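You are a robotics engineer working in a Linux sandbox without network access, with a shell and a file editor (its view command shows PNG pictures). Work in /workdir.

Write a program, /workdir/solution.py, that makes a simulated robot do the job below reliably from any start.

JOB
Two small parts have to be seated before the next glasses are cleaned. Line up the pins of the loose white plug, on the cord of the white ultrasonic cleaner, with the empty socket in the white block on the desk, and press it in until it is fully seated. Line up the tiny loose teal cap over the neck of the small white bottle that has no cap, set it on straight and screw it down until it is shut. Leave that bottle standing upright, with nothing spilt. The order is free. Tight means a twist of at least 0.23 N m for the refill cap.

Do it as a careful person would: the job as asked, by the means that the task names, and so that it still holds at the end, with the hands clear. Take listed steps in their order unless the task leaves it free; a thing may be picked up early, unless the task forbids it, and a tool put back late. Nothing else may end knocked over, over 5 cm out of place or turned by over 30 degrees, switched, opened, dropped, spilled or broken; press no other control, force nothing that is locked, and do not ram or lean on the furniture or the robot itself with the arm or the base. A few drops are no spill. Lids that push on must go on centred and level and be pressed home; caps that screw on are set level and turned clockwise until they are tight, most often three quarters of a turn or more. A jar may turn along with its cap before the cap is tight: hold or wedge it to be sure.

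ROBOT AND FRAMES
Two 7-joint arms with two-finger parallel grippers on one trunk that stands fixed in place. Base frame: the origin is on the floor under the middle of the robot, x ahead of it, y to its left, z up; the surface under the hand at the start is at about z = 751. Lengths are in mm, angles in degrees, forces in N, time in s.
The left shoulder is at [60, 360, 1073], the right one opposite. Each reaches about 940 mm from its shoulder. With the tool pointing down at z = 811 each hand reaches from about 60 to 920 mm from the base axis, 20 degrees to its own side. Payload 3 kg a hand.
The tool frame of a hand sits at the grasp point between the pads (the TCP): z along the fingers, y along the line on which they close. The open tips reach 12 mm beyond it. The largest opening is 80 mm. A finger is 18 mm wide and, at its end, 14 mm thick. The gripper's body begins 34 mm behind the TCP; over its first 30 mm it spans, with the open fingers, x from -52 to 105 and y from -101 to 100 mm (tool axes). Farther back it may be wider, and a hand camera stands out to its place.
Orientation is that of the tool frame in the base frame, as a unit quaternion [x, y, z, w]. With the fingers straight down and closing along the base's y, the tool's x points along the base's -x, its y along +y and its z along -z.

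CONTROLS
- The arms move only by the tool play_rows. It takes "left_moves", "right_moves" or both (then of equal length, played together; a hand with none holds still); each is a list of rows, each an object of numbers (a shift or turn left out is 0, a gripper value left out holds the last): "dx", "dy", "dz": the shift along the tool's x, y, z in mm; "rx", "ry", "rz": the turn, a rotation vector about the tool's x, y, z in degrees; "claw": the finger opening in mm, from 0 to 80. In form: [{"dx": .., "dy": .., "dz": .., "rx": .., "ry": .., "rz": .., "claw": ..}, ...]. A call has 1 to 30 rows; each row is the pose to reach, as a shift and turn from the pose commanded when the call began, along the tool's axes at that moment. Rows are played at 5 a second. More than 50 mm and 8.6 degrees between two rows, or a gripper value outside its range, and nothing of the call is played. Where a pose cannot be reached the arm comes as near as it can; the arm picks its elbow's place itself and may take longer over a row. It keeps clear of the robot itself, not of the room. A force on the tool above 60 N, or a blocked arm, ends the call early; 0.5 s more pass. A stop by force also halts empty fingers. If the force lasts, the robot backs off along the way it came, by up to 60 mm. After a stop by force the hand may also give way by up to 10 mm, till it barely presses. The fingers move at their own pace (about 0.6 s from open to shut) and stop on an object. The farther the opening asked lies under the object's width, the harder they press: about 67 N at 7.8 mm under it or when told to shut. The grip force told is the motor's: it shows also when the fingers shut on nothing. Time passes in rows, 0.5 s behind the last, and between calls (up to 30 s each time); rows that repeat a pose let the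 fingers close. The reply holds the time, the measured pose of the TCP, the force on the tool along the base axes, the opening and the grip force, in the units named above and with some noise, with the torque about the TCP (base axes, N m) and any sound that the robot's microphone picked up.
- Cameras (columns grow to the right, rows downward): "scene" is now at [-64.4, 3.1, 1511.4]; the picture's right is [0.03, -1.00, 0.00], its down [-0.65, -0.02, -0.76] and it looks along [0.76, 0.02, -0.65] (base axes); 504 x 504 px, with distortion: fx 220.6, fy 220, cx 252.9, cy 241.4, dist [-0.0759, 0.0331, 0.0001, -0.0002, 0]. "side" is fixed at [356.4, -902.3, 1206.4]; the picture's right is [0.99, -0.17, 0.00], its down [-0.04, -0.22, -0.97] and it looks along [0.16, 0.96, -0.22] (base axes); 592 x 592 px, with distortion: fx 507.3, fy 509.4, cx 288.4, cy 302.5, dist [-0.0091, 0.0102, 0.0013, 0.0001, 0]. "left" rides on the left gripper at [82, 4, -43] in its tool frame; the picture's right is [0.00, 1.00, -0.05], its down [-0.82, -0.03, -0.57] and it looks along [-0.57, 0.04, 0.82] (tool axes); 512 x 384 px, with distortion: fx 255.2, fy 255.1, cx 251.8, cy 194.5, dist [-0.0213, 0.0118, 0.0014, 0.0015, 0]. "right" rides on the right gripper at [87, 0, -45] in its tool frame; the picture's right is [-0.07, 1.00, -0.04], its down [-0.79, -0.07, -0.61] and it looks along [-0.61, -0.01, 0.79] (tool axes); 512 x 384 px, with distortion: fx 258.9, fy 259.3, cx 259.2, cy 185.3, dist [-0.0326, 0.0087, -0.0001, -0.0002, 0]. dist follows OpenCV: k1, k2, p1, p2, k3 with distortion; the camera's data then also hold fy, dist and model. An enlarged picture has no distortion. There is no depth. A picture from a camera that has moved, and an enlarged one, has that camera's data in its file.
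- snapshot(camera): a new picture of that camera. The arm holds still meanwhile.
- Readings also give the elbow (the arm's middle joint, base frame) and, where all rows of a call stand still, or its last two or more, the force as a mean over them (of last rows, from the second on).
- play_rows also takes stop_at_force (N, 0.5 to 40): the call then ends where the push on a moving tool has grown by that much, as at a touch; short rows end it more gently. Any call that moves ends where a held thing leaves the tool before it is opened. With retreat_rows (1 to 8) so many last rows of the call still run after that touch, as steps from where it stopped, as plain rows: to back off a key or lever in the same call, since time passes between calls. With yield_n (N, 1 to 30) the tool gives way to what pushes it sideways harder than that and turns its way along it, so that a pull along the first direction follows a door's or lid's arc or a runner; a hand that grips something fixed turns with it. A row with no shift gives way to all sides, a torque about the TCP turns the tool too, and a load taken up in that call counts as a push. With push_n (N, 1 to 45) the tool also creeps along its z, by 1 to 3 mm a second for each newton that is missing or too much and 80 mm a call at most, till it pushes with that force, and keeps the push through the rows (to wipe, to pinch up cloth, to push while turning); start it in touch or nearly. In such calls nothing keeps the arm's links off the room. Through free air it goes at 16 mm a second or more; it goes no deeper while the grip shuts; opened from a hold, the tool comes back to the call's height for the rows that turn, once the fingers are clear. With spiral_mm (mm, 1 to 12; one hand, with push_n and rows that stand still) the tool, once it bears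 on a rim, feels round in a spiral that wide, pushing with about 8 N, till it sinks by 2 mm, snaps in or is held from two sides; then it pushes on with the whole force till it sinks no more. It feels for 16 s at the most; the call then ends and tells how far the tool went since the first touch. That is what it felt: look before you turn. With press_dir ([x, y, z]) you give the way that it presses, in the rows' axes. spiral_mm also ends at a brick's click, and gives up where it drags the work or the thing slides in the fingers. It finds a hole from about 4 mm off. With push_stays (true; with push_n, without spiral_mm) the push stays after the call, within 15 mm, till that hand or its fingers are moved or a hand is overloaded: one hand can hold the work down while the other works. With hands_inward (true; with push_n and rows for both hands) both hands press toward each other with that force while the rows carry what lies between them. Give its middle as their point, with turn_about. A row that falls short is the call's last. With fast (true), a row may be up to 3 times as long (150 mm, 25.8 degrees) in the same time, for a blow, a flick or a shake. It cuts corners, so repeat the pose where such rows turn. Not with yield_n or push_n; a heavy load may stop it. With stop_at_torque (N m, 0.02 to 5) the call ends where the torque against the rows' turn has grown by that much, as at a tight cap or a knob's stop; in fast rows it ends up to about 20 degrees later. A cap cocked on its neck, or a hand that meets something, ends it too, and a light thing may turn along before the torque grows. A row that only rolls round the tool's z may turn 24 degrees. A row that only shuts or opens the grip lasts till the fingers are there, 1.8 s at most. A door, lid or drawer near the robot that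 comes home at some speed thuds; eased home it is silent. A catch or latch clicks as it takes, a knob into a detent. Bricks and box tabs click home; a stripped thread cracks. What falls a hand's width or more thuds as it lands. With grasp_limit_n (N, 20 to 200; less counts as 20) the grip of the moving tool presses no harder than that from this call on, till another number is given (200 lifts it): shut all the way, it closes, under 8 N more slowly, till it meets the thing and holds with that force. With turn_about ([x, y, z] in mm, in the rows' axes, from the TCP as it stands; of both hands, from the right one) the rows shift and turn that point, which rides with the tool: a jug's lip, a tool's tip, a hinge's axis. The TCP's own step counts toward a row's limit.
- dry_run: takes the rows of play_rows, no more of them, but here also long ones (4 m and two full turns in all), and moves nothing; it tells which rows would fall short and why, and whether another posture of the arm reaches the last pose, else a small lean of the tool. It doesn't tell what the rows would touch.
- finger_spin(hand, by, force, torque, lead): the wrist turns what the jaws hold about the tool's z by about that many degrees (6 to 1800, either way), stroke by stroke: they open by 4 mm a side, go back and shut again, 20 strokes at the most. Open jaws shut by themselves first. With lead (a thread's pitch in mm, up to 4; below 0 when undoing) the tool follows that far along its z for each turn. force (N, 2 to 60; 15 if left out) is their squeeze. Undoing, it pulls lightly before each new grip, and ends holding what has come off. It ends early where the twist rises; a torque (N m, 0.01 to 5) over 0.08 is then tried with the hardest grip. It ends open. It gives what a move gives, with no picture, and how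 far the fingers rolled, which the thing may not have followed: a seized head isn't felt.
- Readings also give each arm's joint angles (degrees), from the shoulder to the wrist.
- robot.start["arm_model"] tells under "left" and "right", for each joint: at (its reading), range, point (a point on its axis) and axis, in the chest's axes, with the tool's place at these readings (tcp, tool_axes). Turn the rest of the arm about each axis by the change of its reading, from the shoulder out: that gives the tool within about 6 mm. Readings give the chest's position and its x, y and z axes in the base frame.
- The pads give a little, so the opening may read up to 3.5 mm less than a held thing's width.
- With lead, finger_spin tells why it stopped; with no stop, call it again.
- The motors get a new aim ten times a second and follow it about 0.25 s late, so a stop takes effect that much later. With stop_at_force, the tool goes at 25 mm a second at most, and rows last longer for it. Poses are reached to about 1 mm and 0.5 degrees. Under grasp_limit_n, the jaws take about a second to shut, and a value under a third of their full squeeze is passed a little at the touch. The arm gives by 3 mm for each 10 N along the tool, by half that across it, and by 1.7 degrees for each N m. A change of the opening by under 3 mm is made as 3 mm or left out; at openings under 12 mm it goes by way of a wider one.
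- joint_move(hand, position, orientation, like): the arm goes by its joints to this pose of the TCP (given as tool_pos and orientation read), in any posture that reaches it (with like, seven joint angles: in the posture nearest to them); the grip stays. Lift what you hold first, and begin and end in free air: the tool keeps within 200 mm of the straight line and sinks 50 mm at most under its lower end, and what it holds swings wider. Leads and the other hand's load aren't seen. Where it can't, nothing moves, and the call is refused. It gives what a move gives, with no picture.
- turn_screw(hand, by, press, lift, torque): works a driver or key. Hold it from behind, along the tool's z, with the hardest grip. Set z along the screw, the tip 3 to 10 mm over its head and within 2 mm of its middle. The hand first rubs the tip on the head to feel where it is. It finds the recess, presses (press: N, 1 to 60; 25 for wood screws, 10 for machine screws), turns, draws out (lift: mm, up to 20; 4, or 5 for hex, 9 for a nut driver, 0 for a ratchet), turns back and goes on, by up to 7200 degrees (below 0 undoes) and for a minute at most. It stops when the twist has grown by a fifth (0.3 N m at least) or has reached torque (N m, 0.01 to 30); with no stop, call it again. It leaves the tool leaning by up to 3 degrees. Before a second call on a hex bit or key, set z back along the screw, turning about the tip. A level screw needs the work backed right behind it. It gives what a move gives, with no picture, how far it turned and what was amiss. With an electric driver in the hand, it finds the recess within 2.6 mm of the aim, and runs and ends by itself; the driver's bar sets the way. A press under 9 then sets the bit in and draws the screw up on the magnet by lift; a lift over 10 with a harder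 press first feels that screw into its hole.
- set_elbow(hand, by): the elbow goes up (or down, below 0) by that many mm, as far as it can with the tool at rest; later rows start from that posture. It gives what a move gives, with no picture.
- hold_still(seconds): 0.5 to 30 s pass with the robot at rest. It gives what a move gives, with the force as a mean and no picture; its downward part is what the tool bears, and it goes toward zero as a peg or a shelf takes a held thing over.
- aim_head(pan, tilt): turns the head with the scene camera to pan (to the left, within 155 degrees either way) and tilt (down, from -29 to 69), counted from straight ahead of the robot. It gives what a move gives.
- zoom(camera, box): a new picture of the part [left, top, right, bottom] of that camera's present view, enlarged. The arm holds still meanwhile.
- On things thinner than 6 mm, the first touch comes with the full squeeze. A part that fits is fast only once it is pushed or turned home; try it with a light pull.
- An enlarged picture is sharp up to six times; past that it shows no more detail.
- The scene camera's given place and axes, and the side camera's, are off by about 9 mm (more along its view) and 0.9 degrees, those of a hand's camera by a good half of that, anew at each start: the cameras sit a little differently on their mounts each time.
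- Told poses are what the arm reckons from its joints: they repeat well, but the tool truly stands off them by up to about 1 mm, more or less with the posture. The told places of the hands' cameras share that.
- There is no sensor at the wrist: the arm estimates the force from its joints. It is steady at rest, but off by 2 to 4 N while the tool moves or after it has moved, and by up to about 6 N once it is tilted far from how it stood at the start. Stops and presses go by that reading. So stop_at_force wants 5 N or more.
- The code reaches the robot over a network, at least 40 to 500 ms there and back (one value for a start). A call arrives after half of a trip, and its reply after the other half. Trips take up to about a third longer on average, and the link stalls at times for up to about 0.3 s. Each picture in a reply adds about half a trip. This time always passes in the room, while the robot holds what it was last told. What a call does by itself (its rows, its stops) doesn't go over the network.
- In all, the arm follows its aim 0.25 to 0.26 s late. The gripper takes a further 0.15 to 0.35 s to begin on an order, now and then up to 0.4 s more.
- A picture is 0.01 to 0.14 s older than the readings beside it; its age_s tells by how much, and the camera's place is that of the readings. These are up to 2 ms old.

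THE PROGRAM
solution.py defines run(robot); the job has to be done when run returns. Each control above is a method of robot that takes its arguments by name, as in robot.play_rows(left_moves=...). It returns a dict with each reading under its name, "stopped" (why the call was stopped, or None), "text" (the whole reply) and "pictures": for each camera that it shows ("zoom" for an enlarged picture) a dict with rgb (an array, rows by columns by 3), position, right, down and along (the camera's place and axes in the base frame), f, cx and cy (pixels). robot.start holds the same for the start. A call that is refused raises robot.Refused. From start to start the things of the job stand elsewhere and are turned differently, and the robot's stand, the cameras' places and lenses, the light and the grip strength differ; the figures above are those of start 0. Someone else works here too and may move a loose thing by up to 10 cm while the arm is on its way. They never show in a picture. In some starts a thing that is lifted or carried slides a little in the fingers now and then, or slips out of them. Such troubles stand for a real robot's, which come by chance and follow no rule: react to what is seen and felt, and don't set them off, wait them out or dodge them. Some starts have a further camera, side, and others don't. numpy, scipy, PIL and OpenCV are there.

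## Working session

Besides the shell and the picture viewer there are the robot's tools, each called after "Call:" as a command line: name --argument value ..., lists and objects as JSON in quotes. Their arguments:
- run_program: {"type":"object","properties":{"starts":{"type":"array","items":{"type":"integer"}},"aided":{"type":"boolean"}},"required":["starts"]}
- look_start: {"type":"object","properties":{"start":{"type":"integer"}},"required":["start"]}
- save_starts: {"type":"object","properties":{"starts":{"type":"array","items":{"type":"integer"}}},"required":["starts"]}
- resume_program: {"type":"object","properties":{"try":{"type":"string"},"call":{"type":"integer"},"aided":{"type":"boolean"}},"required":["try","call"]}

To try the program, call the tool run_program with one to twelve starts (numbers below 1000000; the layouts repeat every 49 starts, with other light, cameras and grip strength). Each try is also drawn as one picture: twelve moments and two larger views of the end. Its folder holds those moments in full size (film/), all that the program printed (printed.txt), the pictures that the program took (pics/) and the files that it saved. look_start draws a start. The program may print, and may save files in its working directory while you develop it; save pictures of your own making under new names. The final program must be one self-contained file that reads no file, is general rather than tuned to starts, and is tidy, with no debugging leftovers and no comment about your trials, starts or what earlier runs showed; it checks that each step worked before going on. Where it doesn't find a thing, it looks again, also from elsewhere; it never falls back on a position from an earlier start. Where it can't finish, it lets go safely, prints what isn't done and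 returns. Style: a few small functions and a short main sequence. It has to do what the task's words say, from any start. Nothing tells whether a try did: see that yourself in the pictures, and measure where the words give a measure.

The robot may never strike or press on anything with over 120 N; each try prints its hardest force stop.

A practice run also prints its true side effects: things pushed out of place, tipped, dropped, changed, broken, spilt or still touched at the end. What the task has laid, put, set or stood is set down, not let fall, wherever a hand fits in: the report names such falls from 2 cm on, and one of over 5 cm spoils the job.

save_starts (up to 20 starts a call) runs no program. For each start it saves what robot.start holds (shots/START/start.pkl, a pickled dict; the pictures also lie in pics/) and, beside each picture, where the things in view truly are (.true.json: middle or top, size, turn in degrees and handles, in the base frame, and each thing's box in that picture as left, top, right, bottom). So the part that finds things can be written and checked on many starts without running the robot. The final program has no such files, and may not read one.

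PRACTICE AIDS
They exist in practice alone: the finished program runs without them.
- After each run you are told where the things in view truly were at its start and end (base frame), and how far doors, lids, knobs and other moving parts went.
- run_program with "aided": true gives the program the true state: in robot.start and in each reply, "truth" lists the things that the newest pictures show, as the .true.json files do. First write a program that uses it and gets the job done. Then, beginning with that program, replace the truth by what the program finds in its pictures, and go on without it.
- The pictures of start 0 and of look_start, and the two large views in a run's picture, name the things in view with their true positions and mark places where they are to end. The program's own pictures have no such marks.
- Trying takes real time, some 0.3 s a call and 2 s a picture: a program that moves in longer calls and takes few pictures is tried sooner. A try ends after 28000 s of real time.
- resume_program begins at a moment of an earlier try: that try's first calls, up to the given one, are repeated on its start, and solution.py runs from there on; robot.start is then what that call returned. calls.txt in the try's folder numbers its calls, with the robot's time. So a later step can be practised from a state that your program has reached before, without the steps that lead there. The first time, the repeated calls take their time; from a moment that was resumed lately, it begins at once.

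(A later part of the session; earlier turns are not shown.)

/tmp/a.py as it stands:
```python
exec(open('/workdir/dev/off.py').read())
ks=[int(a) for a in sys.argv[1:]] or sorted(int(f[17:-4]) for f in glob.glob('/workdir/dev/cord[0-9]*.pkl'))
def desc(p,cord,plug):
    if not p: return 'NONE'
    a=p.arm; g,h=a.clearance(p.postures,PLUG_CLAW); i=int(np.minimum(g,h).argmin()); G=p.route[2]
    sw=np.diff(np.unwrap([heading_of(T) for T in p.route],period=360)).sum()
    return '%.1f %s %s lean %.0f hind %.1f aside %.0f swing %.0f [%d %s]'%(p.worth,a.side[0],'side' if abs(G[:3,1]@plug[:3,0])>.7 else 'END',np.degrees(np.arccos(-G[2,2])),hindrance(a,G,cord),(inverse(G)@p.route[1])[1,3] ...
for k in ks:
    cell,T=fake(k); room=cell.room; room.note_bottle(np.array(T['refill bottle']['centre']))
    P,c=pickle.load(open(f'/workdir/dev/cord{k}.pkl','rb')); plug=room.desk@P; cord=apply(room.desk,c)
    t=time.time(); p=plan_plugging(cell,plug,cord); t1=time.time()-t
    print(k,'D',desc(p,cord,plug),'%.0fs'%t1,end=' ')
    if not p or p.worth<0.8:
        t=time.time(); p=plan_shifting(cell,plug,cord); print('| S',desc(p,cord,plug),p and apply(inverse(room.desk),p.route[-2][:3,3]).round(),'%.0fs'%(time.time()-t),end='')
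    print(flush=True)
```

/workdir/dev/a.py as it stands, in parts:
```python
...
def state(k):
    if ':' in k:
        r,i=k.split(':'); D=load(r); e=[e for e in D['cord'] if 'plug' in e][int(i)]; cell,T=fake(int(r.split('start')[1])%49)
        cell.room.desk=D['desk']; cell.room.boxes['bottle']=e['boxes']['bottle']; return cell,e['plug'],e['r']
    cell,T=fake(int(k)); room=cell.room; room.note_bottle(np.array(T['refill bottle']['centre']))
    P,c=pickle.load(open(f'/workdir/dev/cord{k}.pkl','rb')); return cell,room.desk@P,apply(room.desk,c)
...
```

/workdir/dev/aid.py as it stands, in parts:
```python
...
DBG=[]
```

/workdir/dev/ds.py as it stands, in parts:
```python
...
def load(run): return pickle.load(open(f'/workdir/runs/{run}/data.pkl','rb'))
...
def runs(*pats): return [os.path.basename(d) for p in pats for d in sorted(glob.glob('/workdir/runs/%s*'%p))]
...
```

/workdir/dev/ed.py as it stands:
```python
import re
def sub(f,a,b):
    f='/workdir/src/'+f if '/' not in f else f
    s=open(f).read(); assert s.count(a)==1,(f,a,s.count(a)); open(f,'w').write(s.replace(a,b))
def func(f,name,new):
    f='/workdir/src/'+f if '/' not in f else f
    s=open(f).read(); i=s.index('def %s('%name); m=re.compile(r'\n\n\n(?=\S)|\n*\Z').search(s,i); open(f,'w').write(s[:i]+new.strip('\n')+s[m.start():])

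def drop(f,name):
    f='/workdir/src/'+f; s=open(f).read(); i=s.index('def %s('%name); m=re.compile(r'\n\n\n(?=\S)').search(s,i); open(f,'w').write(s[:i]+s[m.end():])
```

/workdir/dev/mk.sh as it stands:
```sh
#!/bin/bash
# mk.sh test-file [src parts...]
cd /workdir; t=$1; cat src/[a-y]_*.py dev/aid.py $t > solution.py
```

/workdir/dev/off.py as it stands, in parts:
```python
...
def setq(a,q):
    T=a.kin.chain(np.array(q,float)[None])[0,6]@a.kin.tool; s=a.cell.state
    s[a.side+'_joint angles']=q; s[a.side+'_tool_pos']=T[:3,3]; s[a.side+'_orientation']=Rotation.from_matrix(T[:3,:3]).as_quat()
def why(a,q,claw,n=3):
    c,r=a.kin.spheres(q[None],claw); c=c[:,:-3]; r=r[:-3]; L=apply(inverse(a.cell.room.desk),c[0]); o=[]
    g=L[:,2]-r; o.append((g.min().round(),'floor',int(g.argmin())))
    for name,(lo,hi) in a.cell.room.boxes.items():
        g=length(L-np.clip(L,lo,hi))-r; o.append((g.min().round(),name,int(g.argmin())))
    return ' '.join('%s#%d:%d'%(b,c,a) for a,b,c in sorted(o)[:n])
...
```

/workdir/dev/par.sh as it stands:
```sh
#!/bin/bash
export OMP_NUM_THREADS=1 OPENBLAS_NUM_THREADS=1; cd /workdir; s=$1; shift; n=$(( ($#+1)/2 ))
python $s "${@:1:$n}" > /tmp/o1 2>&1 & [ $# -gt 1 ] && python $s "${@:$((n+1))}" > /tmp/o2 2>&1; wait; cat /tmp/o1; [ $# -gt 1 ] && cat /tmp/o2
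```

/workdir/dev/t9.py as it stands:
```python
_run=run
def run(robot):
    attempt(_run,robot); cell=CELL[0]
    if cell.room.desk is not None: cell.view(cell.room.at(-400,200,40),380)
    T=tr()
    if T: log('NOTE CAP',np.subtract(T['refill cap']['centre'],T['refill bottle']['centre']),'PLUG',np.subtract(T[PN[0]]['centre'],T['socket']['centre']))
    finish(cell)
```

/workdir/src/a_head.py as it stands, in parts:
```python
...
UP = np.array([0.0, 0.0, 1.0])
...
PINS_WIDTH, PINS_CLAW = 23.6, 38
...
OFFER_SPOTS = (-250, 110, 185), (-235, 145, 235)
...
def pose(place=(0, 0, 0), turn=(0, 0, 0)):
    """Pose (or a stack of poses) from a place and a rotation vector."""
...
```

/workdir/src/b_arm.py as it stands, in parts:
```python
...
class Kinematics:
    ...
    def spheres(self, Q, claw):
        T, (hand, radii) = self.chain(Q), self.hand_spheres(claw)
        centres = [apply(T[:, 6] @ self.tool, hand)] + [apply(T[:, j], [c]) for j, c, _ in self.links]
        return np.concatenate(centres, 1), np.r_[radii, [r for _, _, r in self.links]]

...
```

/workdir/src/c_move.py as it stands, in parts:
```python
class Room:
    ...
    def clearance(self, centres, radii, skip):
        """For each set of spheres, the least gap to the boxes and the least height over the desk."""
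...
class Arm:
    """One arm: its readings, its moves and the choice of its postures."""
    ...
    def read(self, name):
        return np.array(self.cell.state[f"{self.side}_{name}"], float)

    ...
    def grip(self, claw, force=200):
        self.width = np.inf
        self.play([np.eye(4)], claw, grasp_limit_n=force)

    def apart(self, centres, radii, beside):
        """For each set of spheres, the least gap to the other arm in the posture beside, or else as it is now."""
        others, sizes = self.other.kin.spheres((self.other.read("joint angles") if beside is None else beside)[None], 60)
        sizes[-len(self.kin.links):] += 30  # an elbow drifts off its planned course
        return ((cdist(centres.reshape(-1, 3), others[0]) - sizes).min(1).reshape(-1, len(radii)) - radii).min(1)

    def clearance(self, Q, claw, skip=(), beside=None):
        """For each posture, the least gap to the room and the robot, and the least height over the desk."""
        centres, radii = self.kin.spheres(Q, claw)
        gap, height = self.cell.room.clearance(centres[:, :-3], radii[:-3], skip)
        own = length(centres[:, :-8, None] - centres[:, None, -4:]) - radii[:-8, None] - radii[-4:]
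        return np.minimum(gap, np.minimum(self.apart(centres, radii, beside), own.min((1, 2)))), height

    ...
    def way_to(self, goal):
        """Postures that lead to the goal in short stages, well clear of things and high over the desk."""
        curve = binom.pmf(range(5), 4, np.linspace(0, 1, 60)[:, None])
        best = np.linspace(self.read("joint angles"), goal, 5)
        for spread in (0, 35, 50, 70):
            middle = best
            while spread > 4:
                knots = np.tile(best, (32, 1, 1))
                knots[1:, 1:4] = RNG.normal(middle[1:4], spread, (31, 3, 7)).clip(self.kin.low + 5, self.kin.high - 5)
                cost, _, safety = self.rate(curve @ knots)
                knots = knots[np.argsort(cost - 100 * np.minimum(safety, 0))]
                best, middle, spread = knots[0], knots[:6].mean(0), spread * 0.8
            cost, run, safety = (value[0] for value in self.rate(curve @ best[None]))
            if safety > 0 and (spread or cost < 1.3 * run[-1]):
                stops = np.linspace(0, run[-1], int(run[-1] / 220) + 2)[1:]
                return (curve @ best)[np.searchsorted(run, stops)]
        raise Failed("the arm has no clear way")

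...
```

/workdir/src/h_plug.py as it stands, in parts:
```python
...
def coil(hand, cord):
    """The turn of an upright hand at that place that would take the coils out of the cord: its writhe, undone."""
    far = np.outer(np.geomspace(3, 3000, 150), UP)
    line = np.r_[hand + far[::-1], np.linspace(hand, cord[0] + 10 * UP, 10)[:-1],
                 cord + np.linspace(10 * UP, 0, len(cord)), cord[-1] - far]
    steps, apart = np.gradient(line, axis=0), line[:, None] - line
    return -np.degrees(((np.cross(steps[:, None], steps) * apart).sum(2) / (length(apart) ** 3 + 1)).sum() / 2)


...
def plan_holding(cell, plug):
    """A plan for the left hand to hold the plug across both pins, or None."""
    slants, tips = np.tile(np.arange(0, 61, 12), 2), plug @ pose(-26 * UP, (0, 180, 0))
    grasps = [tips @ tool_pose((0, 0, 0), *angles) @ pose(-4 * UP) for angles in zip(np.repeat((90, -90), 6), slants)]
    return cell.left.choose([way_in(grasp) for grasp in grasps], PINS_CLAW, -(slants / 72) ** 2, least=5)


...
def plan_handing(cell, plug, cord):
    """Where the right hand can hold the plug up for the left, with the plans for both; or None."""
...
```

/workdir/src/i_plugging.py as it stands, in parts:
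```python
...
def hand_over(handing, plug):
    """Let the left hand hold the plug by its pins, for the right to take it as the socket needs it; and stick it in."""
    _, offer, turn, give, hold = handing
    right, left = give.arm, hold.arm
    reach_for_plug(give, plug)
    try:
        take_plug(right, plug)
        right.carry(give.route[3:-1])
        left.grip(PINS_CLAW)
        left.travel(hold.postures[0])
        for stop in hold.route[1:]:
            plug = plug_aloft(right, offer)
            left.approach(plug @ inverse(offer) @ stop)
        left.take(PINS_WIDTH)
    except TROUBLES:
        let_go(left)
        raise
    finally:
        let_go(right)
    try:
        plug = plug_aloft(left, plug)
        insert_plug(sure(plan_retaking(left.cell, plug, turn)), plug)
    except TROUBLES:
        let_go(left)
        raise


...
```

```bash
cd /workdir && cat > /tmp/c.py <<'E'
import sys
ARGS=sys.argv[1:]
__name__='x'
exec(open('/workdir/dev/a.py').read())
for st in ARGS:
    cell,plug,cord=state(st); DBG=[]
    r=plan_handing(cell,plug,cord)
    if not r: continue
    setq(cell.right,r.give.postures[-2]); cell.state['left_finger_gap']=38; o=''
    for h in (r.hold,plan_holding(cell,r.offer)):
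        if not h: o+=' None'; continue
        o+=' | %.1f %s'%(h.worth,h.postures[0].round().astype(int))
        for _ in range(3):
            try: o+=' %d'%len(cell.left.way_to(h.postures[0]))
            except Failed as e: o+=' X'
    print(st,'%.1f t%d z%d'%(r.worth,r.turn,r.offer[2,3]-cell.room.desk[2,3]),o,flush=True)
E
dev/par.sh /tmp/c.py 0 9 13 17 18 28 36 37 43 22 34 35 3 4;  cat > /tmp/c2.py <<'E'
exec(open('/workdir/dev/ds.py').read())
o=[]
for r in runs('07','08'):
    try: D=load(r)
    except Exception: continue
    for i,e in enumerate(D.get('cord',[])):
        if 'plug' in e:
            c=e['r']; low=c.copy(); low[-20:,2]=np.minimum(low[-20:,2],np.linspace(low[-20,2],D['desk'][2,3],20))
            v=[round(coil(e['plug'][:3,3],x)) for x in (c,c-np.linspace(0*UP,10*UP,len(c)),c-np.linspace(0*UP,20*UP,len(c)),low)]
            if np.ptp(v)>200: print(r,i,v)
E
python /tmp/c2.py
```

```text
0 -3.2 t180 z252  | 1.6 [  95   37  -36  143 -137   97 -194] 7 6 7 | 1.6 [  95   37  -36  143 -137   97 -194] 6 7 6
9 0.1 t195 z202  | 1.7 [  80   34  -33  130 -138   70 -180] 7 6 7 | 1.6 [  80   34  -33  130 -138   70 -180] 6 8 6
13 1.6 t195 z252  | 1.9 [  85   37  -34  132 -138   85 -175] 6 6 6 | 1.9 [  85   37  -34  132 -138   85 -175] 6 6 6
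17 -1.0 t190 z242  | 2.6 [-23  45  34  97  67  80 -28] 4 4 4 | 2.6 [-23  45  34  97  67  80 -28] 4 4 4
18 -0.7 t210 z252  | 1.8 [  86   16  -20  158 -116   96 -159] 5 7 6 | 1.8 [  86   16  -20  158 -116   96 -159] 7 6 7
28 -0.8 t180 z252  | 1.7 [  89   48  -46  144 -144   99 -177] 6 6 6 | 1.7 [  89   48  -46  144 -144   99 -177] 6 6 6
36 0.8 t210 z252  | 2.1 [  80   47  -26  113 -122   86 -163] 6 6 6 | 1.9 [  80   47  -26  113 -122   86 -163] 6 6 6
37 -2.8 t195 z252  | 2.0 [  88   28  -24  149 -124   97 -179] 6 6 6 | 2.0 [  88   28  -24  149 -124   97 -179] 6 6 6
43 0.3 t195 z252  | 1.6 [  87   26  -35  150 -143   94 -173] 7 6 6 | 1.6 [  87   26  -35  150 -143   94 -173] 6 6 6
22 0.6 t210 z252  | 1.8 [  42   16   23  153 -130  102 -168] X X X | 1.8 [  42   16   23  153 -130  102 -168] X X X
35 0.2 t210 z252  | 2.2 [  87   42  -18  120 -109   97 -168] 7 7 7 | 2.2 [  87   42  -18  120 -109   97 -168] 8 7 6
3 0.9 t180 z202  | 1.6 [  92   32  -34  150 -138   90 -194] 6 6 6 | 1.6 [  92   32  -34  150 -138   90 -194] 7 6 7
4 -1.0 t195 z252  | 1.8 [  85   34  -36  141 -140   89 -172] 7 7 7 | 0.8 [  85   34  -36  141 -140   89 -172] 6 7 6
088_start463 1 [535, -166, -165, -209]
```

```bash
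cd /workdir && sed -i 's/np.linspace(hand, cord\[0\] + 10 \* UP, 10)/np.linspace(hand, cord[0] + 20 * UP, 10)/; s/cord + np.linspace(10 \* UP, 0, len(cord))/cord + np.linspace(20 * UP, 0, len(cord))/' src/h_plug.py && sed -n '/^def coil/,/^def unw/p' src/h_plug.py | head -8; cat > /tmp/c.py <<'E'
import sys
__name__='x'
exec(open('/workdir/dev/a.py').read())
cell,plug,cord=state('22'); DBG=[]
r=plan_handing(cell,plug,cord); L=cell.left; cell.state['left_finger_gap']=38
rate=Arm.rate
def spy(s,w):
    o=rate(s,w)
    if len(w)==1:
        g,h=s.clearance(w[0],38); c,rad=s.kin.spheres(w[0],38); a=s.apart(c,rad,None); i=np.minimum(g,h).argmin()
        print('  cost %.0f run %.0f safety %.0f'%(o[0][0],o[1][0,-1],o[2][0]),i,g[i].round(),h[i].round(),a[i].round(),why(s,w[0,i],38),g[-1].round())
    return o
Arm.rate=spy
for q in (None,r.give.postures[-2]):
    if q is not None: setq(cell.right,q)
    try: print(len(L.way_to(r.hold.postures[0])))
    except Failed as e: print('X')
E
python /tmp/c.py
```

```text
def coil(hand, cord):
    """The turn of an upright hand at that place that would take the coils out of the cord: its writhe, undone."""
    far = np.outer(np.geomspace(3, 3000, 150), UP)
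    line = np.r_[hand + far[::-1], np.linspace(hand, cord[0] + 20 * UP, 10)[:-1],
                 cord + np.linspace(20 * UP, 0, len(cord)), cord[-1] - far]
    steps, apart = np.gradient(line, axis=0), line[:, None] - line
    return -np.degrees(((np.cross(steps[:, None], steps) * apart).sum(2) / (length(apart) ** 3 + 1)).sum() / 2)

  cost 7635 run 1062 safety 2 57 20.0 103.0 245.0 bottle#26:43 floor#22:103 cleaner#10:141 23.0
  cost 2451 run 1136 safety 10 59 23.0 85.0 222.0 bottle#26:46 floor#22:85 cleaner#10:157 23.0
6
  cost 59850 run 1062 safety -68 29 -33.0 271.0 -33.0 left things#10:153 cleaner#10:173 jug#10:175 23.0
  cost 5948 run 1426 safety 10 59 23.0 85.0 70.0 bottle#26:46 floor#22:85 cleaner#10:157 23.0
7
```

```bash
cd /workdir && sed -i 's/for q in (None,r.give.postures\[-2\]):/for q in [r.give.postures[-2]]*5:/' /tmp/c.py && python /tmp/c.py | cut -c1-110
```

```text
  cost 59850 run 1062 safety -68 29 -33.0 271.0 -33.0 left things#10:153 cleaner#10:173 jug#10:175 23.0
  cost 8388 run 1251 safety 3 59 23.0 85.0 70.0 bottle#26:46 floor#22:85 cleaner#10:157 23.0
6
  cost 59850 run 1062 safety -68 29 -33.0 271.0 -33.0 left things#10:153 cleaner#10:173 jug#10:175 23.0
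  cost 5948 run 1426 safety 10 59 23.0 85.0 70.0 bottle#26:46 floor#22:85 cleaner#10:157 23.0
7
  cost 59850 run 1062 safety -68 29 -33.0 271.0 -33.0 left things#10:153 cleaner#10:173 jug#10:175 23.0
  cost 7488 run 1264 safety 10 59 23.0 85.0 70.0 bottle#26:46 floor#22:85 cleaner#10:157 23.0
6
  cost 59850 run 1062 safety -68 29 -33.0 271.0 -33.0 left things#10:153 cleaner#10:173 jug#10:175 23.0
  cost 7355 run 1364 safety 6 59 23.0 85.0 70.0 bottle#26:46 floor#22:85 cleaner#10:157 23.0
7
  cost 59850 run 1062 safety -68 29 -33.0 271.0 -33.0 left things#10:153 cleaner#10:173 jug#10:175 23.0
  cost 13789 run 1756 safety -8 58 15.0 89.0 61.0 bottle#26:38 floor#22:89 cleaner#10:138 23.0
  cost 13970 run 1683 safety -5 58 14.0 87.0 62.0 bottle#26:37 floor#22:87 cleaner#10:138 23.0
  cost 13970 run 1683 safety -5 58 14.0 87.0 62.0 bottle#26:37 floor#22:87 cleaner#10:138 23.0
X
```

```bash
cd /workdir && cat > /tmp/e.py <<'E'
exec(open('/workdir/dev/ed.py').read())
sub('c_move.py','''        best = np.linspace(self.read("joint angles"), goal, 5)
        for spread in (0, 35, 50, 70):
            middle = best
''','''        for spread in (0, *range(35, 75, 5)):
            best = middle = np.linspace(self.read("joint angles"), goal, 5)
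''')
E
python /tmp/e.py; cat > /tmp/c.py <<'E'
import sys
__name__='x'
exec(open('/workdir/dev/a.py').read())
cell,plug,cord=state('088_start463:1')
offer = cell.room.desk @ pose(OFFER_SPOTS[0], (-195 - 90) * UP) @ pose(turn=(35, 0, 0)) @ pose((0, 30, 0), (0, 0, 0))
h=plan_holding(cell,offer)
setq(cell.right,np.array([60,5,-22,133,-18,36,-108.])); cell.state['left_finger_gap']=38; cell.variety=0
for _ in range(8):
    t=time.time()
    try: print(len(cell.left.way_to(h.postures[0])),end=' ')
    except Failed as e: print('X',end=' ')
    print('%.0fs'%(time.time()-t),end='; ')
E
python /tmp/c.py; dev/mk.sh dev/t9.py
```

```text
X 4s; 14 3s; 9 1s; 12 3s; X 4s; X 4s; X 4s; X 4s; 
```

```bash
cd /workdir && cat > /tmp/e.py <<'E'
exec(open('/workdir/dev/ed.py').read())
sub('i_plugging.py','''        left.grip(PINS_CLAW)
''','''        hold = plan_holding(left.cell, offer) or hold
        left.grip(PINS_CLAW)
''')
E
python /tmp/e.py; dev/mk.sh dev/t9.py
```

```text
(no output)
```

Call:
run_program --starts '[492,493,494,495,496,497,500,501,502,504,505,506]' --aided true

```text
start 492: the program ran to its end; ended at 703 s after 432 calls; force stops 0; side effects: none; picture: runs/089_start492/film.png
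truly, at the start (base frame, mm): ultrasonic cleaner plug middle [810.0, -41.0, 762.0], turned -54.0 degrees; socket middle [806.0, -154.0, 821.0], turned -88.0 degrees; refill bottle middle [455.0, 114.0, 793.0], turned 151.0 degrees; keyboard middle [791.0, 160.0, 1031.0], turned -85.0 degrees; cleaner lid middle [608.0, 236.0, 834.0], turned to -0.0 degrees (shut 0.0, open 98.0); cleaner start button middle [549.0, 174.0, 825.0], slid to -0.0 (shut 0.0, open 2.0); ultrasonic cleaner middle [597.0, 235.0, 783.0], turned -88.0 degrees; reading glasses middle [745.0, 140.0, 764.0], turned -80.0 degrees; computer mouse middle [984.0, -53.0, 1035.0], turned -91.0 degrees; ultrasonic cleaner cord middle [668.0, -14.0, 755.0]; reading glasses right temple middle [821.0, 219.0, 764.0], turned to 0.0 degrees (shut 88.0, open 0.0); computer power button middle [914.0, 307.0, 887.0], slid to -0.0 (shut 0.0, open 2.0); refill cap middle [534.0, 543.0, 842.0], turned -76.0 degrees; reading glasses left temple middle [842.0, 91.0, 764.0], turned to 0.0 degrees (shut 84.0, open 0.0); refill cap middle [414.0, -38.0, 748.0], turned -78.0 degrees; lens brush middle [694.0, 478.0, 748.0], turned -44.0 degrees
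truly, at the end (base frame, mm): ultrasonic cleaner plug middle [792.0, -154.0, 821.0], turned -88.0 degrees; socket middle [806.0, -154.0, 821.0], turned -88.0 degrees; refill bottle middle [457.0, 116.0, 793.0], turned 150.0 degrees; refill cap middle [534.0, 543.0, 842.0], turned -76.0 degrees; measuring jug middle [381.0, 615.0, 813.0], turned -88.0 degrees; empty refill bottle middle [534.0, 543.0, 794.0], turned -76.0 degrees
truly, parts that move: cleaner lid turns from 0 (shut) to 98 (open) degrees: -0 at the start, -0 to -0 on the way, -0 at the end; cleaner start button slides from 0 (shut) to 2 (open) mm: -0 at the start, -0 to -0 on the way, -0 at the end; reading glasses right temple turns from 88 (shut) to 0 (open) degrees: 0 at the start, 0 to 0 on the way, 0 at the end; computer power button slides from 0 (shut) to 2 (open) mm: -0 at the start, -0 to -0 on the way, -0 at the end; reading glasses left temple turns from 84 (shut) to 0 (open) degrees: 0 at the start, 0 to 0 on the way, 0 at the end; desk lamp switch slides from 0 (shut) to 2 (open) mm: -0 at the start, -0 to -0 on the way, -0 at the end; monitor screen turns from 0 (shut) to 15 (open) degrees: -0 at the start, -0 to -0 on the way, -0 at the end; top pedestal drawer slides from 0 (shut) to 455 (open) mm: 0 at the start, 0 to 0 on the way, 0 at the end

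start 493: the program ran to its end; ended at 1309 s after 800 calls; force stops 0; side effects: none; picture: runs/089_start493/film.png
truly, at the start (base frame, mm): ultrasonic cleaner plug middle [570.0, -3.0, 768.0], turned 23.0 degrees; socket middle [849.0, -128.0, 827.0], turned -88.0 degrees; refill bottle middle [513.0, -113.0, 799.0], turned -179.0 degrees; cleaner start button middle [591.0, 200.0, 831.0], slid to -0.0 (shut 0.0, open 2.0); cleaner lid middle [651.0, 261.0, 840.0], turned to -0.0 degrees (shut 0.0, open 98.0); ultrasonic cleaner middle [640.0, 261.0, 790.0], turned -88.0 degrees; keyboard middle [866.0, 224.0, 1036.0], turned -88.0 degrees; ultrasonic cleaner cord middle [662.0, 6.0, 773.0]; refill cap middle [452.0, -20.0, 755.0], turned -102.0 degrees; reading glasses middle [788.0, 166.0, 771.0], turned -80.0 degrees
truly, at the end (base frame, mm): ultrasonic cleaner plug middle [835.0, -128.0, 827.0], turned -89.0 degrees; socket middle [849.0, -128.0, 827.0], turned -88.0 degrees; refill bottle middle [512.0, -110.0, 799.0], turned -179.0 degrees; refill cap middle [583.0, 561.0, 848.0], turned -88.0 degrees
truly, parts that move: cleaner start button slides from 0 (shut) to 2 (open) mm: -0 at the start, -0 to -0 on the way, -0 at the end; cleaner lid turns from 0 (shut) to 98 (open) degrees: -0 at the start, -0 to -0 on the way, -0 at the end; reading glasses left temple turns from 84 (shut) to 0 (open) degrees: 0 at the start, 0 to 0 on the way, 0 at the end; desk lamp switch slides from 0 (shut) to 2 (open) mm: -0 at the start, -0 to -0 on the way, -0 at the end; reading glasses right temple turns from 88 (shut) to 0 (open) degrees: 0 at the start, 0 to 0 on the way, 0 at the end; computer power button slides from 0 (shut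) to 2 (open) mm: -0 at the start, -0 to -0 on the way, -0 at the end; top pedestal drawer slides from 0 (shut) to 455 (open) mm: 0 at the start, 0 to 0 on the way, 0 at the end; middle pedestal drawer slides from 0 (shut) to 455 (open) mm: 0 at the start, 0 to 0 on the way, 0 at the end
plug_in, try 1: the plug has slid in the fingers
plug_in, try 2: the plug has turned in the fingers
plug_in, try 3: the plug has slid in the fingers

start 494: the program ran to its end; ended at 562 s after 376 calls; force stops 0; side effects: none; picture: runs/089_start494/film.png
truly, at the start (base frame, mm): ultrasonic cleaner plug middle [782.0, -19.0, 765.0], turned 170.0 degrees; socket middle [902.0, -167.0, 824.0], turned -92.0 degrees; refill bottle middle [488.0, 121.0, 796.0], turned 136.0 degrees; cleaner start button middle [667.0, 177.0, 828.0], slid to -0.0 (shut 0.0, open 2.0); cleaner lid middle [731.0, 234.0, 837.0], turned to -0.0 degrees (shut 0.0, open 98.0); refill cap middle [525.0, -47.0, 751.0], turned -129.0 degrees; keyboard middle [930.0, 194.0, 1033.0], turned -86.0 degrees; ultrasonic cleaner middle [720.0, 235.0, 787.0], turned -92.0 degrees
truly, at the end (base frame, mm): ultrasonic cleaner plug middle [888.0, -167.0, 824.0], turned -92.0 degrees; socket middle [902.0, -167.0, 824.0], turned -92.0 degrees; refill bottle middle [492.0, 123.0, 796.0], turned 134.0 degrees; measuring jug middle [529.0, 627.0, 817.0], turned -92.0 degrees; refill cap middle [666.0, 529.0, 845.0], turned -69.0 degrees
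truly, parts that move: cleaner start button slides from 0 (shut) to 2 (open) mm: -0 at the start, -0 to -0 on the way, -0 at the end; cleaner lid turns from 0 (shut) to 98 (open) degrees: -0 at the start, -0 to -0 on the way, -0 at the end; reading glasses left temple turns from 84 (shut) to 0 (open) degrees: 0 at the start, 0 to 0 on the way, 0 at the end; reading glasses right temple turns from 88 (shut) to 0 (open) degrees: 0 at the start, 0 to 0 on the way, 0 at the end; desk lamp switch slides from 0 (shut) to 2 (open) mm: -0 at the start, -0 to -0 on the way, -0 at the end; computer power button slides from 0 (shut) to 2 (open) mm: -0 at the start, -0 to -0 on the way, -0 at the end; top pedestal drawer slides from 0 (shut) to 455 (open) mm: 0 at the start, 0 to 0 on the way, 0 at the end; middle pedestal drawer slides from 0 (shut) to 455 (open) mm: 0 at the start, 0 to 0 on the way, 0 at the end

start 495: the program ran to its end; ended at 573 s after 351 calls; force stops 0; side effects: none; picture: runs/089_start495/film.png
truly, at the start (base frame, mm): ultrasonic cleaner plug middle [762.0, -23.0, 778.0], turned 63.0 degrees; socket middle [973.0, -184.0, 836.0], turned -90.0 degrees; refill bottle middle [446.0, -19.0, 808.0], turned -166.0 degrees; cleaner start button middle [726.0, 151.0, 840.0], slid to -0.0 (shut 0.0, open 2.0); cleaner lid middle [787.0, 211.0, 849.0], turned to -0.0 degrees (shut 0.0, open 98.0); ultrasonic cleaner middle [776.0, 211.0, 798.0], turned -90.0 degrees; refill cap middle [600.0, -66.0, 763.0], turned -52.0 degrees; keyboard middle [966.0, 141.0, 1044.0], turned -88.0 degrees; refill cap middle [710.0, 507.0, 857.0], turned -53.0 degrees
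truly, at the end (base frame, mm): ultrasonic cleaner plug middle [960.0, -183.0, 836.0], turned -90.0 degrees; socket middle [973.0, -184.0, 836.0], turned -90.0 degrees; refill bottle middle [447.0, -16.0, 808.0], turned -167.0 degrees; measuring jug middle [522.0, 613.0, 828.0], turned -49.0 degrees
truly, parts that move: cleaner start button slides from 0 (shut) to 2 (open) mm: -0 at the start, -0 to -0 on the way, -0 at the end; cleaner lid turns from 0 (shut) to 98 (open) degrees: -0 at the start, -0 to -0 on the way, -0 at the end; reading glasses left temple turns from 84 (shut) to 0 (open) degrees: 0 at the start, 0 to 0 on the way, 0 at the end; desk lamp switch slides from 0 (shut) to 2 (open) mm: -0 at the start, -0 to -0 on the way, -0 at the end; reading glasses right temple turns from 88 (shut) to 0 (open) degrees: 0 at the start, 0 to 0 on the way, 0 at the end; top pedestal drawer slides from 0 (shut) to 455 (open) mm: 0 at the start, 0 to 0 on the way, 0 at the end; middle pedestal drawer slides from 0 (shut) to 455 (open) mm: 0 at the start, 0 to 0 on the way, 0 at the end

start 496: the program ran to its end; ended at 517 s after 359 calls; force stops 0; side effects: none; picture: runs/089_start496/film.png
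truly, at the start (base frame, mm): ultrasonic cleaner plug middle [668.0, 11.0, 765.0], turned 49.0 degrees; socket middle [799.0, -203.0, 824.0], turned -96.0 degrees; refill bottle middle [325.0, 201.0, 796.0], turned 124.0 degrees; keyboard middle [829.0, 131.0, 1033.0], turned -94.0 degrees; cleaner lid middle [655.0, 209.0, 837.0], turned to -0.0 degrees (shut 0.0, open 98.0); cleaner start button middle [587.0, 156.0, 828.0], slid to -0.0 (shut 0.0, open 2.0); ultrasonic cleaner middle [644.0, 210.0, 786.0], turned -96.0 degrees; refill cap middle [614.0, 505.0, 845.0], turned -115.0 degrees; lens brush middle [683.0, 427.0, 752.0], turned -7.0 degrees; empty refill bottle middle [614.0, 505.0, 797.0], turned -115.0 degrees; reading glasses middle [777.0, 97.0, 768.0], turned -88.0 degrees; monitor screen middle [981.0, 498.0, 1251.0], turned to -0.0 degrees (shut 0.0, open 15.0); computer mouse middle [990.0, -55.0, 1039.0], turned -100.0 degrees
truly, at the end (base frame, mm): ultrasonic cleaner plug middle [786.0, -201.0, 824.0], turned -96.0 degrees; socket middle [799.0, -203.0, 824.0], turned -96.0 degrees; refill bottle middle [329.0, 205.0, 796.0], turned 120.0 degrees; refill cap middle [614.0, 505.0, 845.0], turned -115.0 degrees; measuring jug middle [480.0, 615.0, 816.0], turned -96.0 degrees
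truly, parts that move: cleaner lid turns from 0 (shut) to 98 (open) degrees: -0 at the start, -0 to -0 on the way, -0 at the end; cleaner start button slides from 0 (shut) to 2 (open) mm: -0 at the start, -0 to -0 on the way, -0 at the end; monitor screen turns from 0 (shut) to 15 (open) degrees: -0 at the start, -0 to -0 on the way, -0 at the end; reading glasses left temple turns from 84 (shut) to 0 (open) degrees: 0 at the start, 0 to 0 on the way, 0 at the end; desk lamp switch slides from 0 (shut) to 2 (open) mm: -0 at the start, -0 to -0 on the way, -0 at the end; top pedestal drawer slides from 0 (shut) to 455 (open) mm: 0 at the start, 0 to 0 on the way, 0 at the end; reading glasses right temple turns from 88 (shut) to 0 (open) degrees: 0 at the start, 0 to 0 on the way, 0 at the end; computer power button slides from 0 (shut) to 2 (open) mm: -0 at the start, -0 to -0 on the way, -0 at the end

start 497: the program ran to its end; ended at 598 s after 435 calls; force stops 0; side effects: none; picture: runs/089_start497/film.png
truly, at the start (base frame, mm): ultrasonic cleaner plug middle [817.0, -100.0, 773.0], turned -52.0 degrees; socket middle [812.0, -228.0, 832.0], turned -95.0 degrees; refill bottle middle [444.0, 82.0, 804.0], turned -38.0 degrees; keyboard middle [833.0, 97.0, 1041.0], turned -93.0 degrees; cleaner lid middle [661.0, 182.0, 845.0], turned to -0.0 degrees (shut 0.0, open 98.0); cleaner start button middle [594.0, 128.0, 836.0], slid to -0.0 (shut 0.0, open 2.0); ultrasonic cleaner middle [650.0, 183.0, 794.0], turned -95.0 degrees; reading glasses middle [788.0, 72.0, 774.0], turned -87.0 degrees; computer mouse middle [981.0, -112.0, 1047.0], turned -106.0 degrees; reading glasses right temple middle [869.0, 138.0, 774.0],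 turned to 0.0 degrees (shut 88.0, open 0.0); refill cap middle [613.0, 475.0, 853.0], turned -62.0 degrees; lens brush middle [758.0, 359.0, 759.0], turned -11.0 degrees; ultrasonic cleaner cord middle [687.0, -70.0, 766.0]
truly, at the end (base frame, mm): ultrasonic cleaner plug middle [798.0, -226.0, 832.0], turned -96.0 degrees; socket middle [812.0, -228.0, 832.0], turned -95.0 degrees; refill bottle middle [446.0, 83.0, 804.0], turned -38.0 degrees; measuring jug middle [479.0, 585.0, 824.0], turned -95.0 degrees; refill cap middle [613.0, 475.0, 853.0], turned -62.0 degrees
truly, parts that move: cleaner lid turns from 0 (shut) to 98 (open) degrees: -0 at the start, -0 to -0 on the way, -0 at the end; cleaner start button slides from 0 (shut) to 2 (open) mm: -0 at the start, -0 to -0 on the way, -0 at the end; reading glasses right temple turns from 88 (shut) to 0 (open) degrees: 0 at the start, 0 to 0 on the way, 0 at the end; reading glasses left temple turns from 84 (shut) to 0 (open) degrees: 0 at the start, 0 to 0 on the way, 0 at the end; desk lamp switch slides from 0 (shut) to 2 (open) mm: -0 at the start, -0 to -0 on the way, -0 at the end; top pedestal drawer slides from 0 (shut) to 455 (open) mm: 0 at the start, 0 to 0 on the way, 0 at the end; monitor screen turns from 0 (shut) to 15 (open) degrees: -0 at the start, -0 to -0 on the way, -0 at the end; lower controller button slides from 0 (shut) to 2 (open) mm: -0 at the start, -0 to -0 on the way, -0 at the end

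start 500: the program ran to its end; ended at 704 s after 493 calls; force stops 0; side effects: none; picture: runs/089_start500/film.png
truly, at the start (base frame, mm): ultrasonic cleaner plug middle [656.0, -88.0, 766.0], turned 144.0 degrees; socket middle [801.0, -198.0, 824.0], turned -90.0 degrees; refill bottle middle [457.0, 94.0, 796.0], turned -110.0 degrees; keyboard middle [795.0, 127.0, 1033.0], turned -88.0 degrees; cleaner lid middle [617.0, 198.0, 837.0], turned to -0.0 degrees (shut 0.0, open 98.0); cleaner start button middle [555.0, 138.0, 828.0], slid to -0.0 (shut 0.0, open 2.0); ultrasonic cleaner middle [606.0, 198.0, 786.0], turned -90.0 degrees; refill cap middle [545.0, 510.0, 845.0], turned -83.0 degrees
truly, at the end (base frame, mm): ultrasonic cleaner plug middle [787.0, -198.0, 824.0], turned -90.0 degrees; socket middle [801.0, -198.0, 824.0], turned -90.0 degrees; refill bottle middle [458.0, 98.0, 796.0], turned -110.0 degrees; refill cap middle [545.0, 510.0, 845.0], turned -83.0 degrees; measuring jug middle [366.0, 579.0, 816.0], turned -34.0 degrees; empty refill bottle middle [545.0, 510.0, 797.0], turned -83.0 degrees
truly, parts that move: cleaner lid turns from 0 (shut) to 98 (open) degrees: -0 at the start, -0 to -0 on the way, -0 at the end; cleaner start button slides from 0 (shut) to 2 (open) mm: -0 at the start, -0 to -0 on the way, -0 at the end; reading glasses left temple turns from 84 (shut) to 0 (open) degrees: 0 at the start, 0 to 0 on the way, 0 at the end; reading glasses right temple turns from 88 (shut) to 0 (open) degrees: -0 at the start, -0 to -0 on the way, -0 at the end; monitor screen turns from 0 (shut) to 15 (open) degrees: -0 at the start, -0 to -0 on the way, -0 at the end; desk lamp switch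 slides from 0 (shut) to 2 (open) mm: -0 at the start, -0 to -0 on the way, -0 at the end; top pedestal drawer slides from 0 (shut) to 455 (open) mm: 0 at the start, 0 to 0 on the way, 0 at the end; middle pedestal drawer slides from 0 (shut) to 455 (open) mm: 0 at the start, 0 to 0 on the way, 0 at the end

start 501: the program ran to its end; ended at 674 s after 475 calls; force stops 0; side effects: none; picture: runs/089_start501/film.png
truly, at the start (base frame, mm): ultrasonic cleaner plug middle [691.0, 81.0, 775.0], turned 77.0 degrees; socket middle [794.0, -134.0, 834.0], turned -92.0 degrees; refill bottle middle [432.0, 53.0, 806.0], turned -68.0 degrees; keyboard middle [799.0, 191.0, 1043.0], turned -90.0 degrees; cleaner lid middle [622.0, 268.0, 847.0], turned to -0.0 degrees (shut 0.0, open 98.0); cleaner start button middle [559.0, 210.0, 838.0], slid to -0.0 (shut 0.0, open 2.0); ultrasonic cleaner middle [611.0, 268.0, 797.0], turned -92.0 degrees; reading glasses middle [756.0, 164.0, 777.0], turned -84.0 degrees; computer mouse middle [955.0, 27.0, 1048.0], turned -136.0 degrees; reading glasses right temple middle [833.0, 234.0, 776.0], turned to 0.0 degrees (shut 88.0, open 0.0); ultrasonic cleaner cord middle [692.0, 50.0, 767.0]; refill cap middle [403.0, -1.0, 762.0], turned -55.0 degrees; reading glasses left temple middle [846.0, 111.0, 776.0], turned to 0.0 degrees (shut 84.0, open 0.0); refill cap middle [560.0, 568.0, 855.0], turned -69.0 degrees; video cable middle [1072.0, 325.0, 1031.0]
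truly, at the end (base frame, mm): ultrasonic cleaner plug middle [781.0, -133.0, 834.0], turned -93.0 degrees; socket middle [794.0, -134.0, 834.0], turned -92.0 degrees; refill bottle middle [431.0, 51.0, 806.0], turned -70.0 degrees; refill cap middle [560.0, 568.0, 855.0], turned -69.0 degrees; measuring jug middle [420.0, 660.0, 827.0], turned -92.0 degrees; empty refill bottle middle [560.0, 568.0, 808.0], turned -69.0 degrees
truly, parts that move: cleaner lid turns from 0 (shut) to 98 (open) degrees: -0 at the start, -0 to -0 on the way, -0 at the end; cleaner start button slides from 0 (shut) to 2 (open) mm: -0 at the start, -0 to -0 on the way, -0 at the end; reading glasses right temple turns from 88 (shut) to 0 (open) degrees: 0 at the start, 0 to 0 on the way, 0 at the end; reading glasses left temple turns from 84 (shut) to 0 (open) degrees: 0 at the start, 0 to 0 on the way, 0 at the end; desk lamp switch slides from 0 (shut) to 2 (open) mm: -0 at the start, -0 to -0 on the way, -0 at the end; computer power button slides from 0 (shut) to 2 (open) mm: -0 at the start, -0 to -0 on the way, -0 at the end; top pedestal drawer slides from 0 (shut) to 455 (open) mm: 0 at the start, 0 to 0 on the way, 0 at the end; middle pedestal drawer slides from 0 (shut) to 455 (open) mm: 0 at the start, 0 to 0 on the way, 0 at the end
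plug_in, try 1: the plug has slid in the fingers

start 502: the program ran to its end; ended at 815 s after 586 calls; force stops 0; side effects: none; picture: runs/089_start502/film.png
truly, at the start (base frame, mm): ultrasonic cleaner plug middle [682.0, 55.0, 777.0], turned 20.0 degrees; socket middle [930.0, -140.0, 835.0], turned -90.0 degrees; refill bottle middle [440.0, 88.0, 807.0], turned 38.0 degrees; cleaner start button middle [683.0, 196.0, 839.0], slid to -0.0 (shut 0.0, open 2.0); cleaner lid middle [745.0, 256.0, 849.0], turned to -0.0 degrees (shut 0.0, open 98.0); ultrasonic cleaner middle [734.0, 256.0, 798.0], turned -90.0 degrees; refill cap middle [541.0, -18.0, 763.0], turned -117.0 degrees; refill cap middle [687.0, 543.0, 856.0], turned -90.0 degrees; keyboard middle [956.0, 154.0, 1045.0], turned -100.0 degrees; ultrasonic cleaner cord middle [757.0, 22.0, 786.0]; empty refill bottle middle [687.0, 544.0, 809.0], turned -90.0 degrees; lens brush middle [737.0, 454.0, 763.0], turned 2.0 degrees
truly, at the end (base frame, mm): ultrasonic cleaner plug middle [916.0, -140.0, 835.0], turned -90.0 degrees; socket middle [930.0, -140.0, 835.0], turned -90.0 degrees; refill bottle middle [441.0, 91.0, 807.0], turned 38.0 degrees; measuring jug middle [539.0, 607.0, 828.0], turned -146.0 degrees
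truly, parts that move: cleaner start button slides from 0 (shut) to 2 (open) mm: -0 at the start, -0 to -0 on the way, -0 at the end; cleaner lid turns from 0 (shut) to 98 (open) degrees: -0 at the start, -0 to -0 on the way, -0 at the end; reading glasses left temple turns from 84 (shut) to 0 (open) degrees: 0 at the start, 0 to 0 on the way, 0 at the end; desk lamp switch slides from 0 (shut) to 2 (open) mm: -0 at the start, -0 to -0 on the way, -0 at the end; reading glasses right temple turns from 88 (shut) to 0 (open) degrees: 0 at the start, 0 to 0 on the way, 0 at the end; top pedestal drawer slides from 0 (shut) to 455 (open) mm: 0 at the start, 0 to 0 on the way, 0 at the end; computer power button slides from 0 (shut) to 2 (open) mm: -0 at the start, -0 to -0 on the way, -0 at the end; middle pedestal drawer slides from 0 (shut) to 455 (open) mm: 0 at the start, 0 to 0 on the way, 0 at the end
plug_in, try 1: the plug is not in the socket

start 504: the program ran to its end; ended at 566 s after 413 calls; force stops 0; side effects: none; picture: runs/089_start504/film.png
truly, at the start (base frame, mm): ultrasonic cleaner plug middle [669.0, 83.0, 764.0], turned 107.0 degrees; socket middle [937.0, -76.0, 821.0], turned -84.0 degrees; refill bottle middle [546.0, 194.0, 793.0], turned -57.0 degrees; cleaner lid middle [711.0, 298.0, 834.0], turned to -0.0 degrees (shut 0.0, open 98.0); cleaner start button middle [656.0, 232.0, 825.0], slid to -0.0 (shut 0.0, open 2.0); keyboard middle [922.0, 245.0, 1029.0], turned -89.0 degrees; ultrasonic cleaner middle [700.0, 297.0, 783.0], turned -84.0 degrees; refill cap middle [551.0, -9.0, 748.0], turned -123.0 degrees; refill cap middle [609.0, 580.0, 842.0], turned -74.0 degrees
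truly, at the end (base frame, mm): ultrasonic cleaner plug middle [923.0, -77.0, 821.0], turned -84.0 degrees; socket middle [937.0, -76.0, 821.0], turned -84.0 degrees; refill bottle middle [548.0, 193.0, 793.0], turned -56.0 degrees; refill cap middle [609.0, 580.0, 842.0], turned -74.0 degrees; measuring jug middle [456.0, 659.0, 813.0], turned -84.0 degrees
truly, parts that move: cleaner lid turns from 0 (shut) to 98 (open) degrees: -0 at the start, -0 to -0 on the way, -0 at the end; cleaner start button slides from 0 (shut) to 2 (open) mm: -0 at the start, -0 to -0 on the way, -0 at the end; reading glasses left temple turns from 84 (shut) to 0 (open) degrees: 0 at the start, 0 to 0 on the way, 0 at the end; desk lamp switch slides from 0 (shut) to 2 (open) mm: -0 at the start, -0 to -0 on the way, -0 at the end; reading glasses right temple turns from 88 (shut) to 0 (open) degrees: 0 at the start, 0 to 0 on the way, 0 at the end; top pedestal drawer slides from 0 (shut) to 455 (open) mm: 0 at the start, 0 to 0 on the way, 0 at the end; middle pedestal drawer slides from 0 (shut) to 455 (open) mm: 0 at the start, 0 to 0 on the way, 0 at the end

start 505: the program ran to its end; ended at 598 s after 421 calls; force stops 0; side effects: none; picture: runs/089_start505/film.png
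truly, at the start (base frame, mm): ultrasonic cleaner plug middle [869.0, -14.0, 772.0], turned -107.0 degrees; socket middle [929.0, -207.0, 829.0], turned -95.0 degrees; refill bottle middle [444.0, 164.0, 801.0], turned 152.0 degrees; cleaner start button middle [710.0, 147.0, 833.0], slid to -0.0 (shut 0.0, open 2.0); cleaner lid middle [776.0, 202.0, 842.0], turned to -0.0 degrees (shut 0.0, open 98.0); refill cap middle [556.0, -66.0, 757.0], turned -127.0 degrees; ultrasonic cleaner middle [765.0, 203.0, 792.0], turned -95.0 degrees
truly, at the end (base frame, mm): ultrasonic cleaner plug middle [916.0, -206.0, 829.0], turned -95.0 degrees; socket middle [929.0, -207.0, 829.0], turned -95.0 degrees; refill bottle middle [446.0, 166.0, 801.0], turned 152.0 degrees; measuring jug middle [544.0, 618.0, 822.0], turned -56.0 degrees
truly, parts that move: cleaner start button slides from 0 (shut) to 2 (open) mm: -0 at the start, -0 to -0 on the way, -0 at the end; cleaner lid turns from 0 (shut) to 98 (open) degrees: -0 at the start, -0 to -0 on the way, -0 at the end; reading glasses left temple turns from 84 (shut) to 0 (open) degrees: 0 at the start, 0 to 0 on the way, -0 at the end; desk lamp switch slides from 0 (shut) to 2 (open) mm: -0 at the start, -0 to -0 on the way, -0 at the end; reading glasses right temple turns from 88 (shut) to 0 (open) degrees: 0 at the start, 0 to 0 on the way, 0 at the end; computer power button slides from 0 (shut) to 2 (open) mm: -0 at the start, -0 to -0 on the way, -0 at the end; top pedestal drawer slides from 0 (shut) to 455 (open) mm: 0 at the start, 0 to 0 on the way, 0 at the end; middle pedestal drawer slides from 0 (shut) to 455 (open) mm: 0 at the start, 0 to 0 on the way, 0 at the end

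start 506: the program ran to its end; ended at 784 s after 419 calls; force stops 0; side effects: none; picture: runs/089_start506/film.png
truly, at the start (base frame, mm): ultrasonic cleaner plug middle [720.0, -78.0, 763.0], turned -78.0 degrees; socket middle [764.0, -200.0, 819.0], turned -97.0 degrees; refill bottle middle [430.0, -117.0, 791.0], turned 64.0 degrees; cleaner start button middle [558.0, 162.0, 823.0], slid to -0.0 (shut 0.0, open 2.0); refill cap middle [402.0, -29.0, 747.0], turned -51.0 degrees; cleaner lid middle [626.0, 214.0, 832.0], turned to -0.0 degrees (shut 0.0, open 98.0); ultrasonic cleaner cord middle [604.0, -19.0, 763.0]; ultrasonic cleaner middle [615.0, 215.0, 782.0], turned -97.0 degrees; keyboard middle [817.0, 146.0, 1029.0], turned -102.0 degrees
truly, at the end (base frame, mm): ultrasonic cleaner plug middle [750.0, -199.0, 819.0], turned -95.0 degrees; socket middle [764.0, -200.0, 819.0], turned -97.0 degrees; refill bottle middle [432.0, -120.0, 791.0], turned 65.0 degrees; refill cap middle [593.0, 508.0, 840.0], turned -140.0 degrees; measuring jug middle [457.0, 622.0, 812.0], turned -97.0 degrees
truly, parts that move: cleaner start button slides from 0 (shut) to 2 (open) mm: -0 at the start, -0 to -0 on the way, -0 at the end; cleaner lid turns from 0 (shut) to 98 (open) degrees: -0 at the start, -0 to -0 on the way, -0 at the end; reading glasses left temple turns from 84 (shut) to 0 (open) degrees: 0 at the start, 0 to 0 on the way, 0 at the end; desk lamp switch slides from 0 (shut) to 2 (open) mm: -0 at the start, -0 to -0 on the way, -0 at the end; top pedestal drawer slides from 0 (shut) to 455 (open) mm: 0 at the start, 0 to 0 on the way, 0 at the end; reading glasses right temple turns from 88 (shut) to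 0 (open) degrees: 0 at the start, 0 to 0 on the way, 0 at the end; computer power button slides from 0 (shut) to 2 (open) mm: -0 at the start, -0 to -0 on the way, -0 at the end; middle pedestal drawer slides from 0 (shut) to 455 (open) mm: 0 at the start, 0 to 0 on the way, 0 at the end
```

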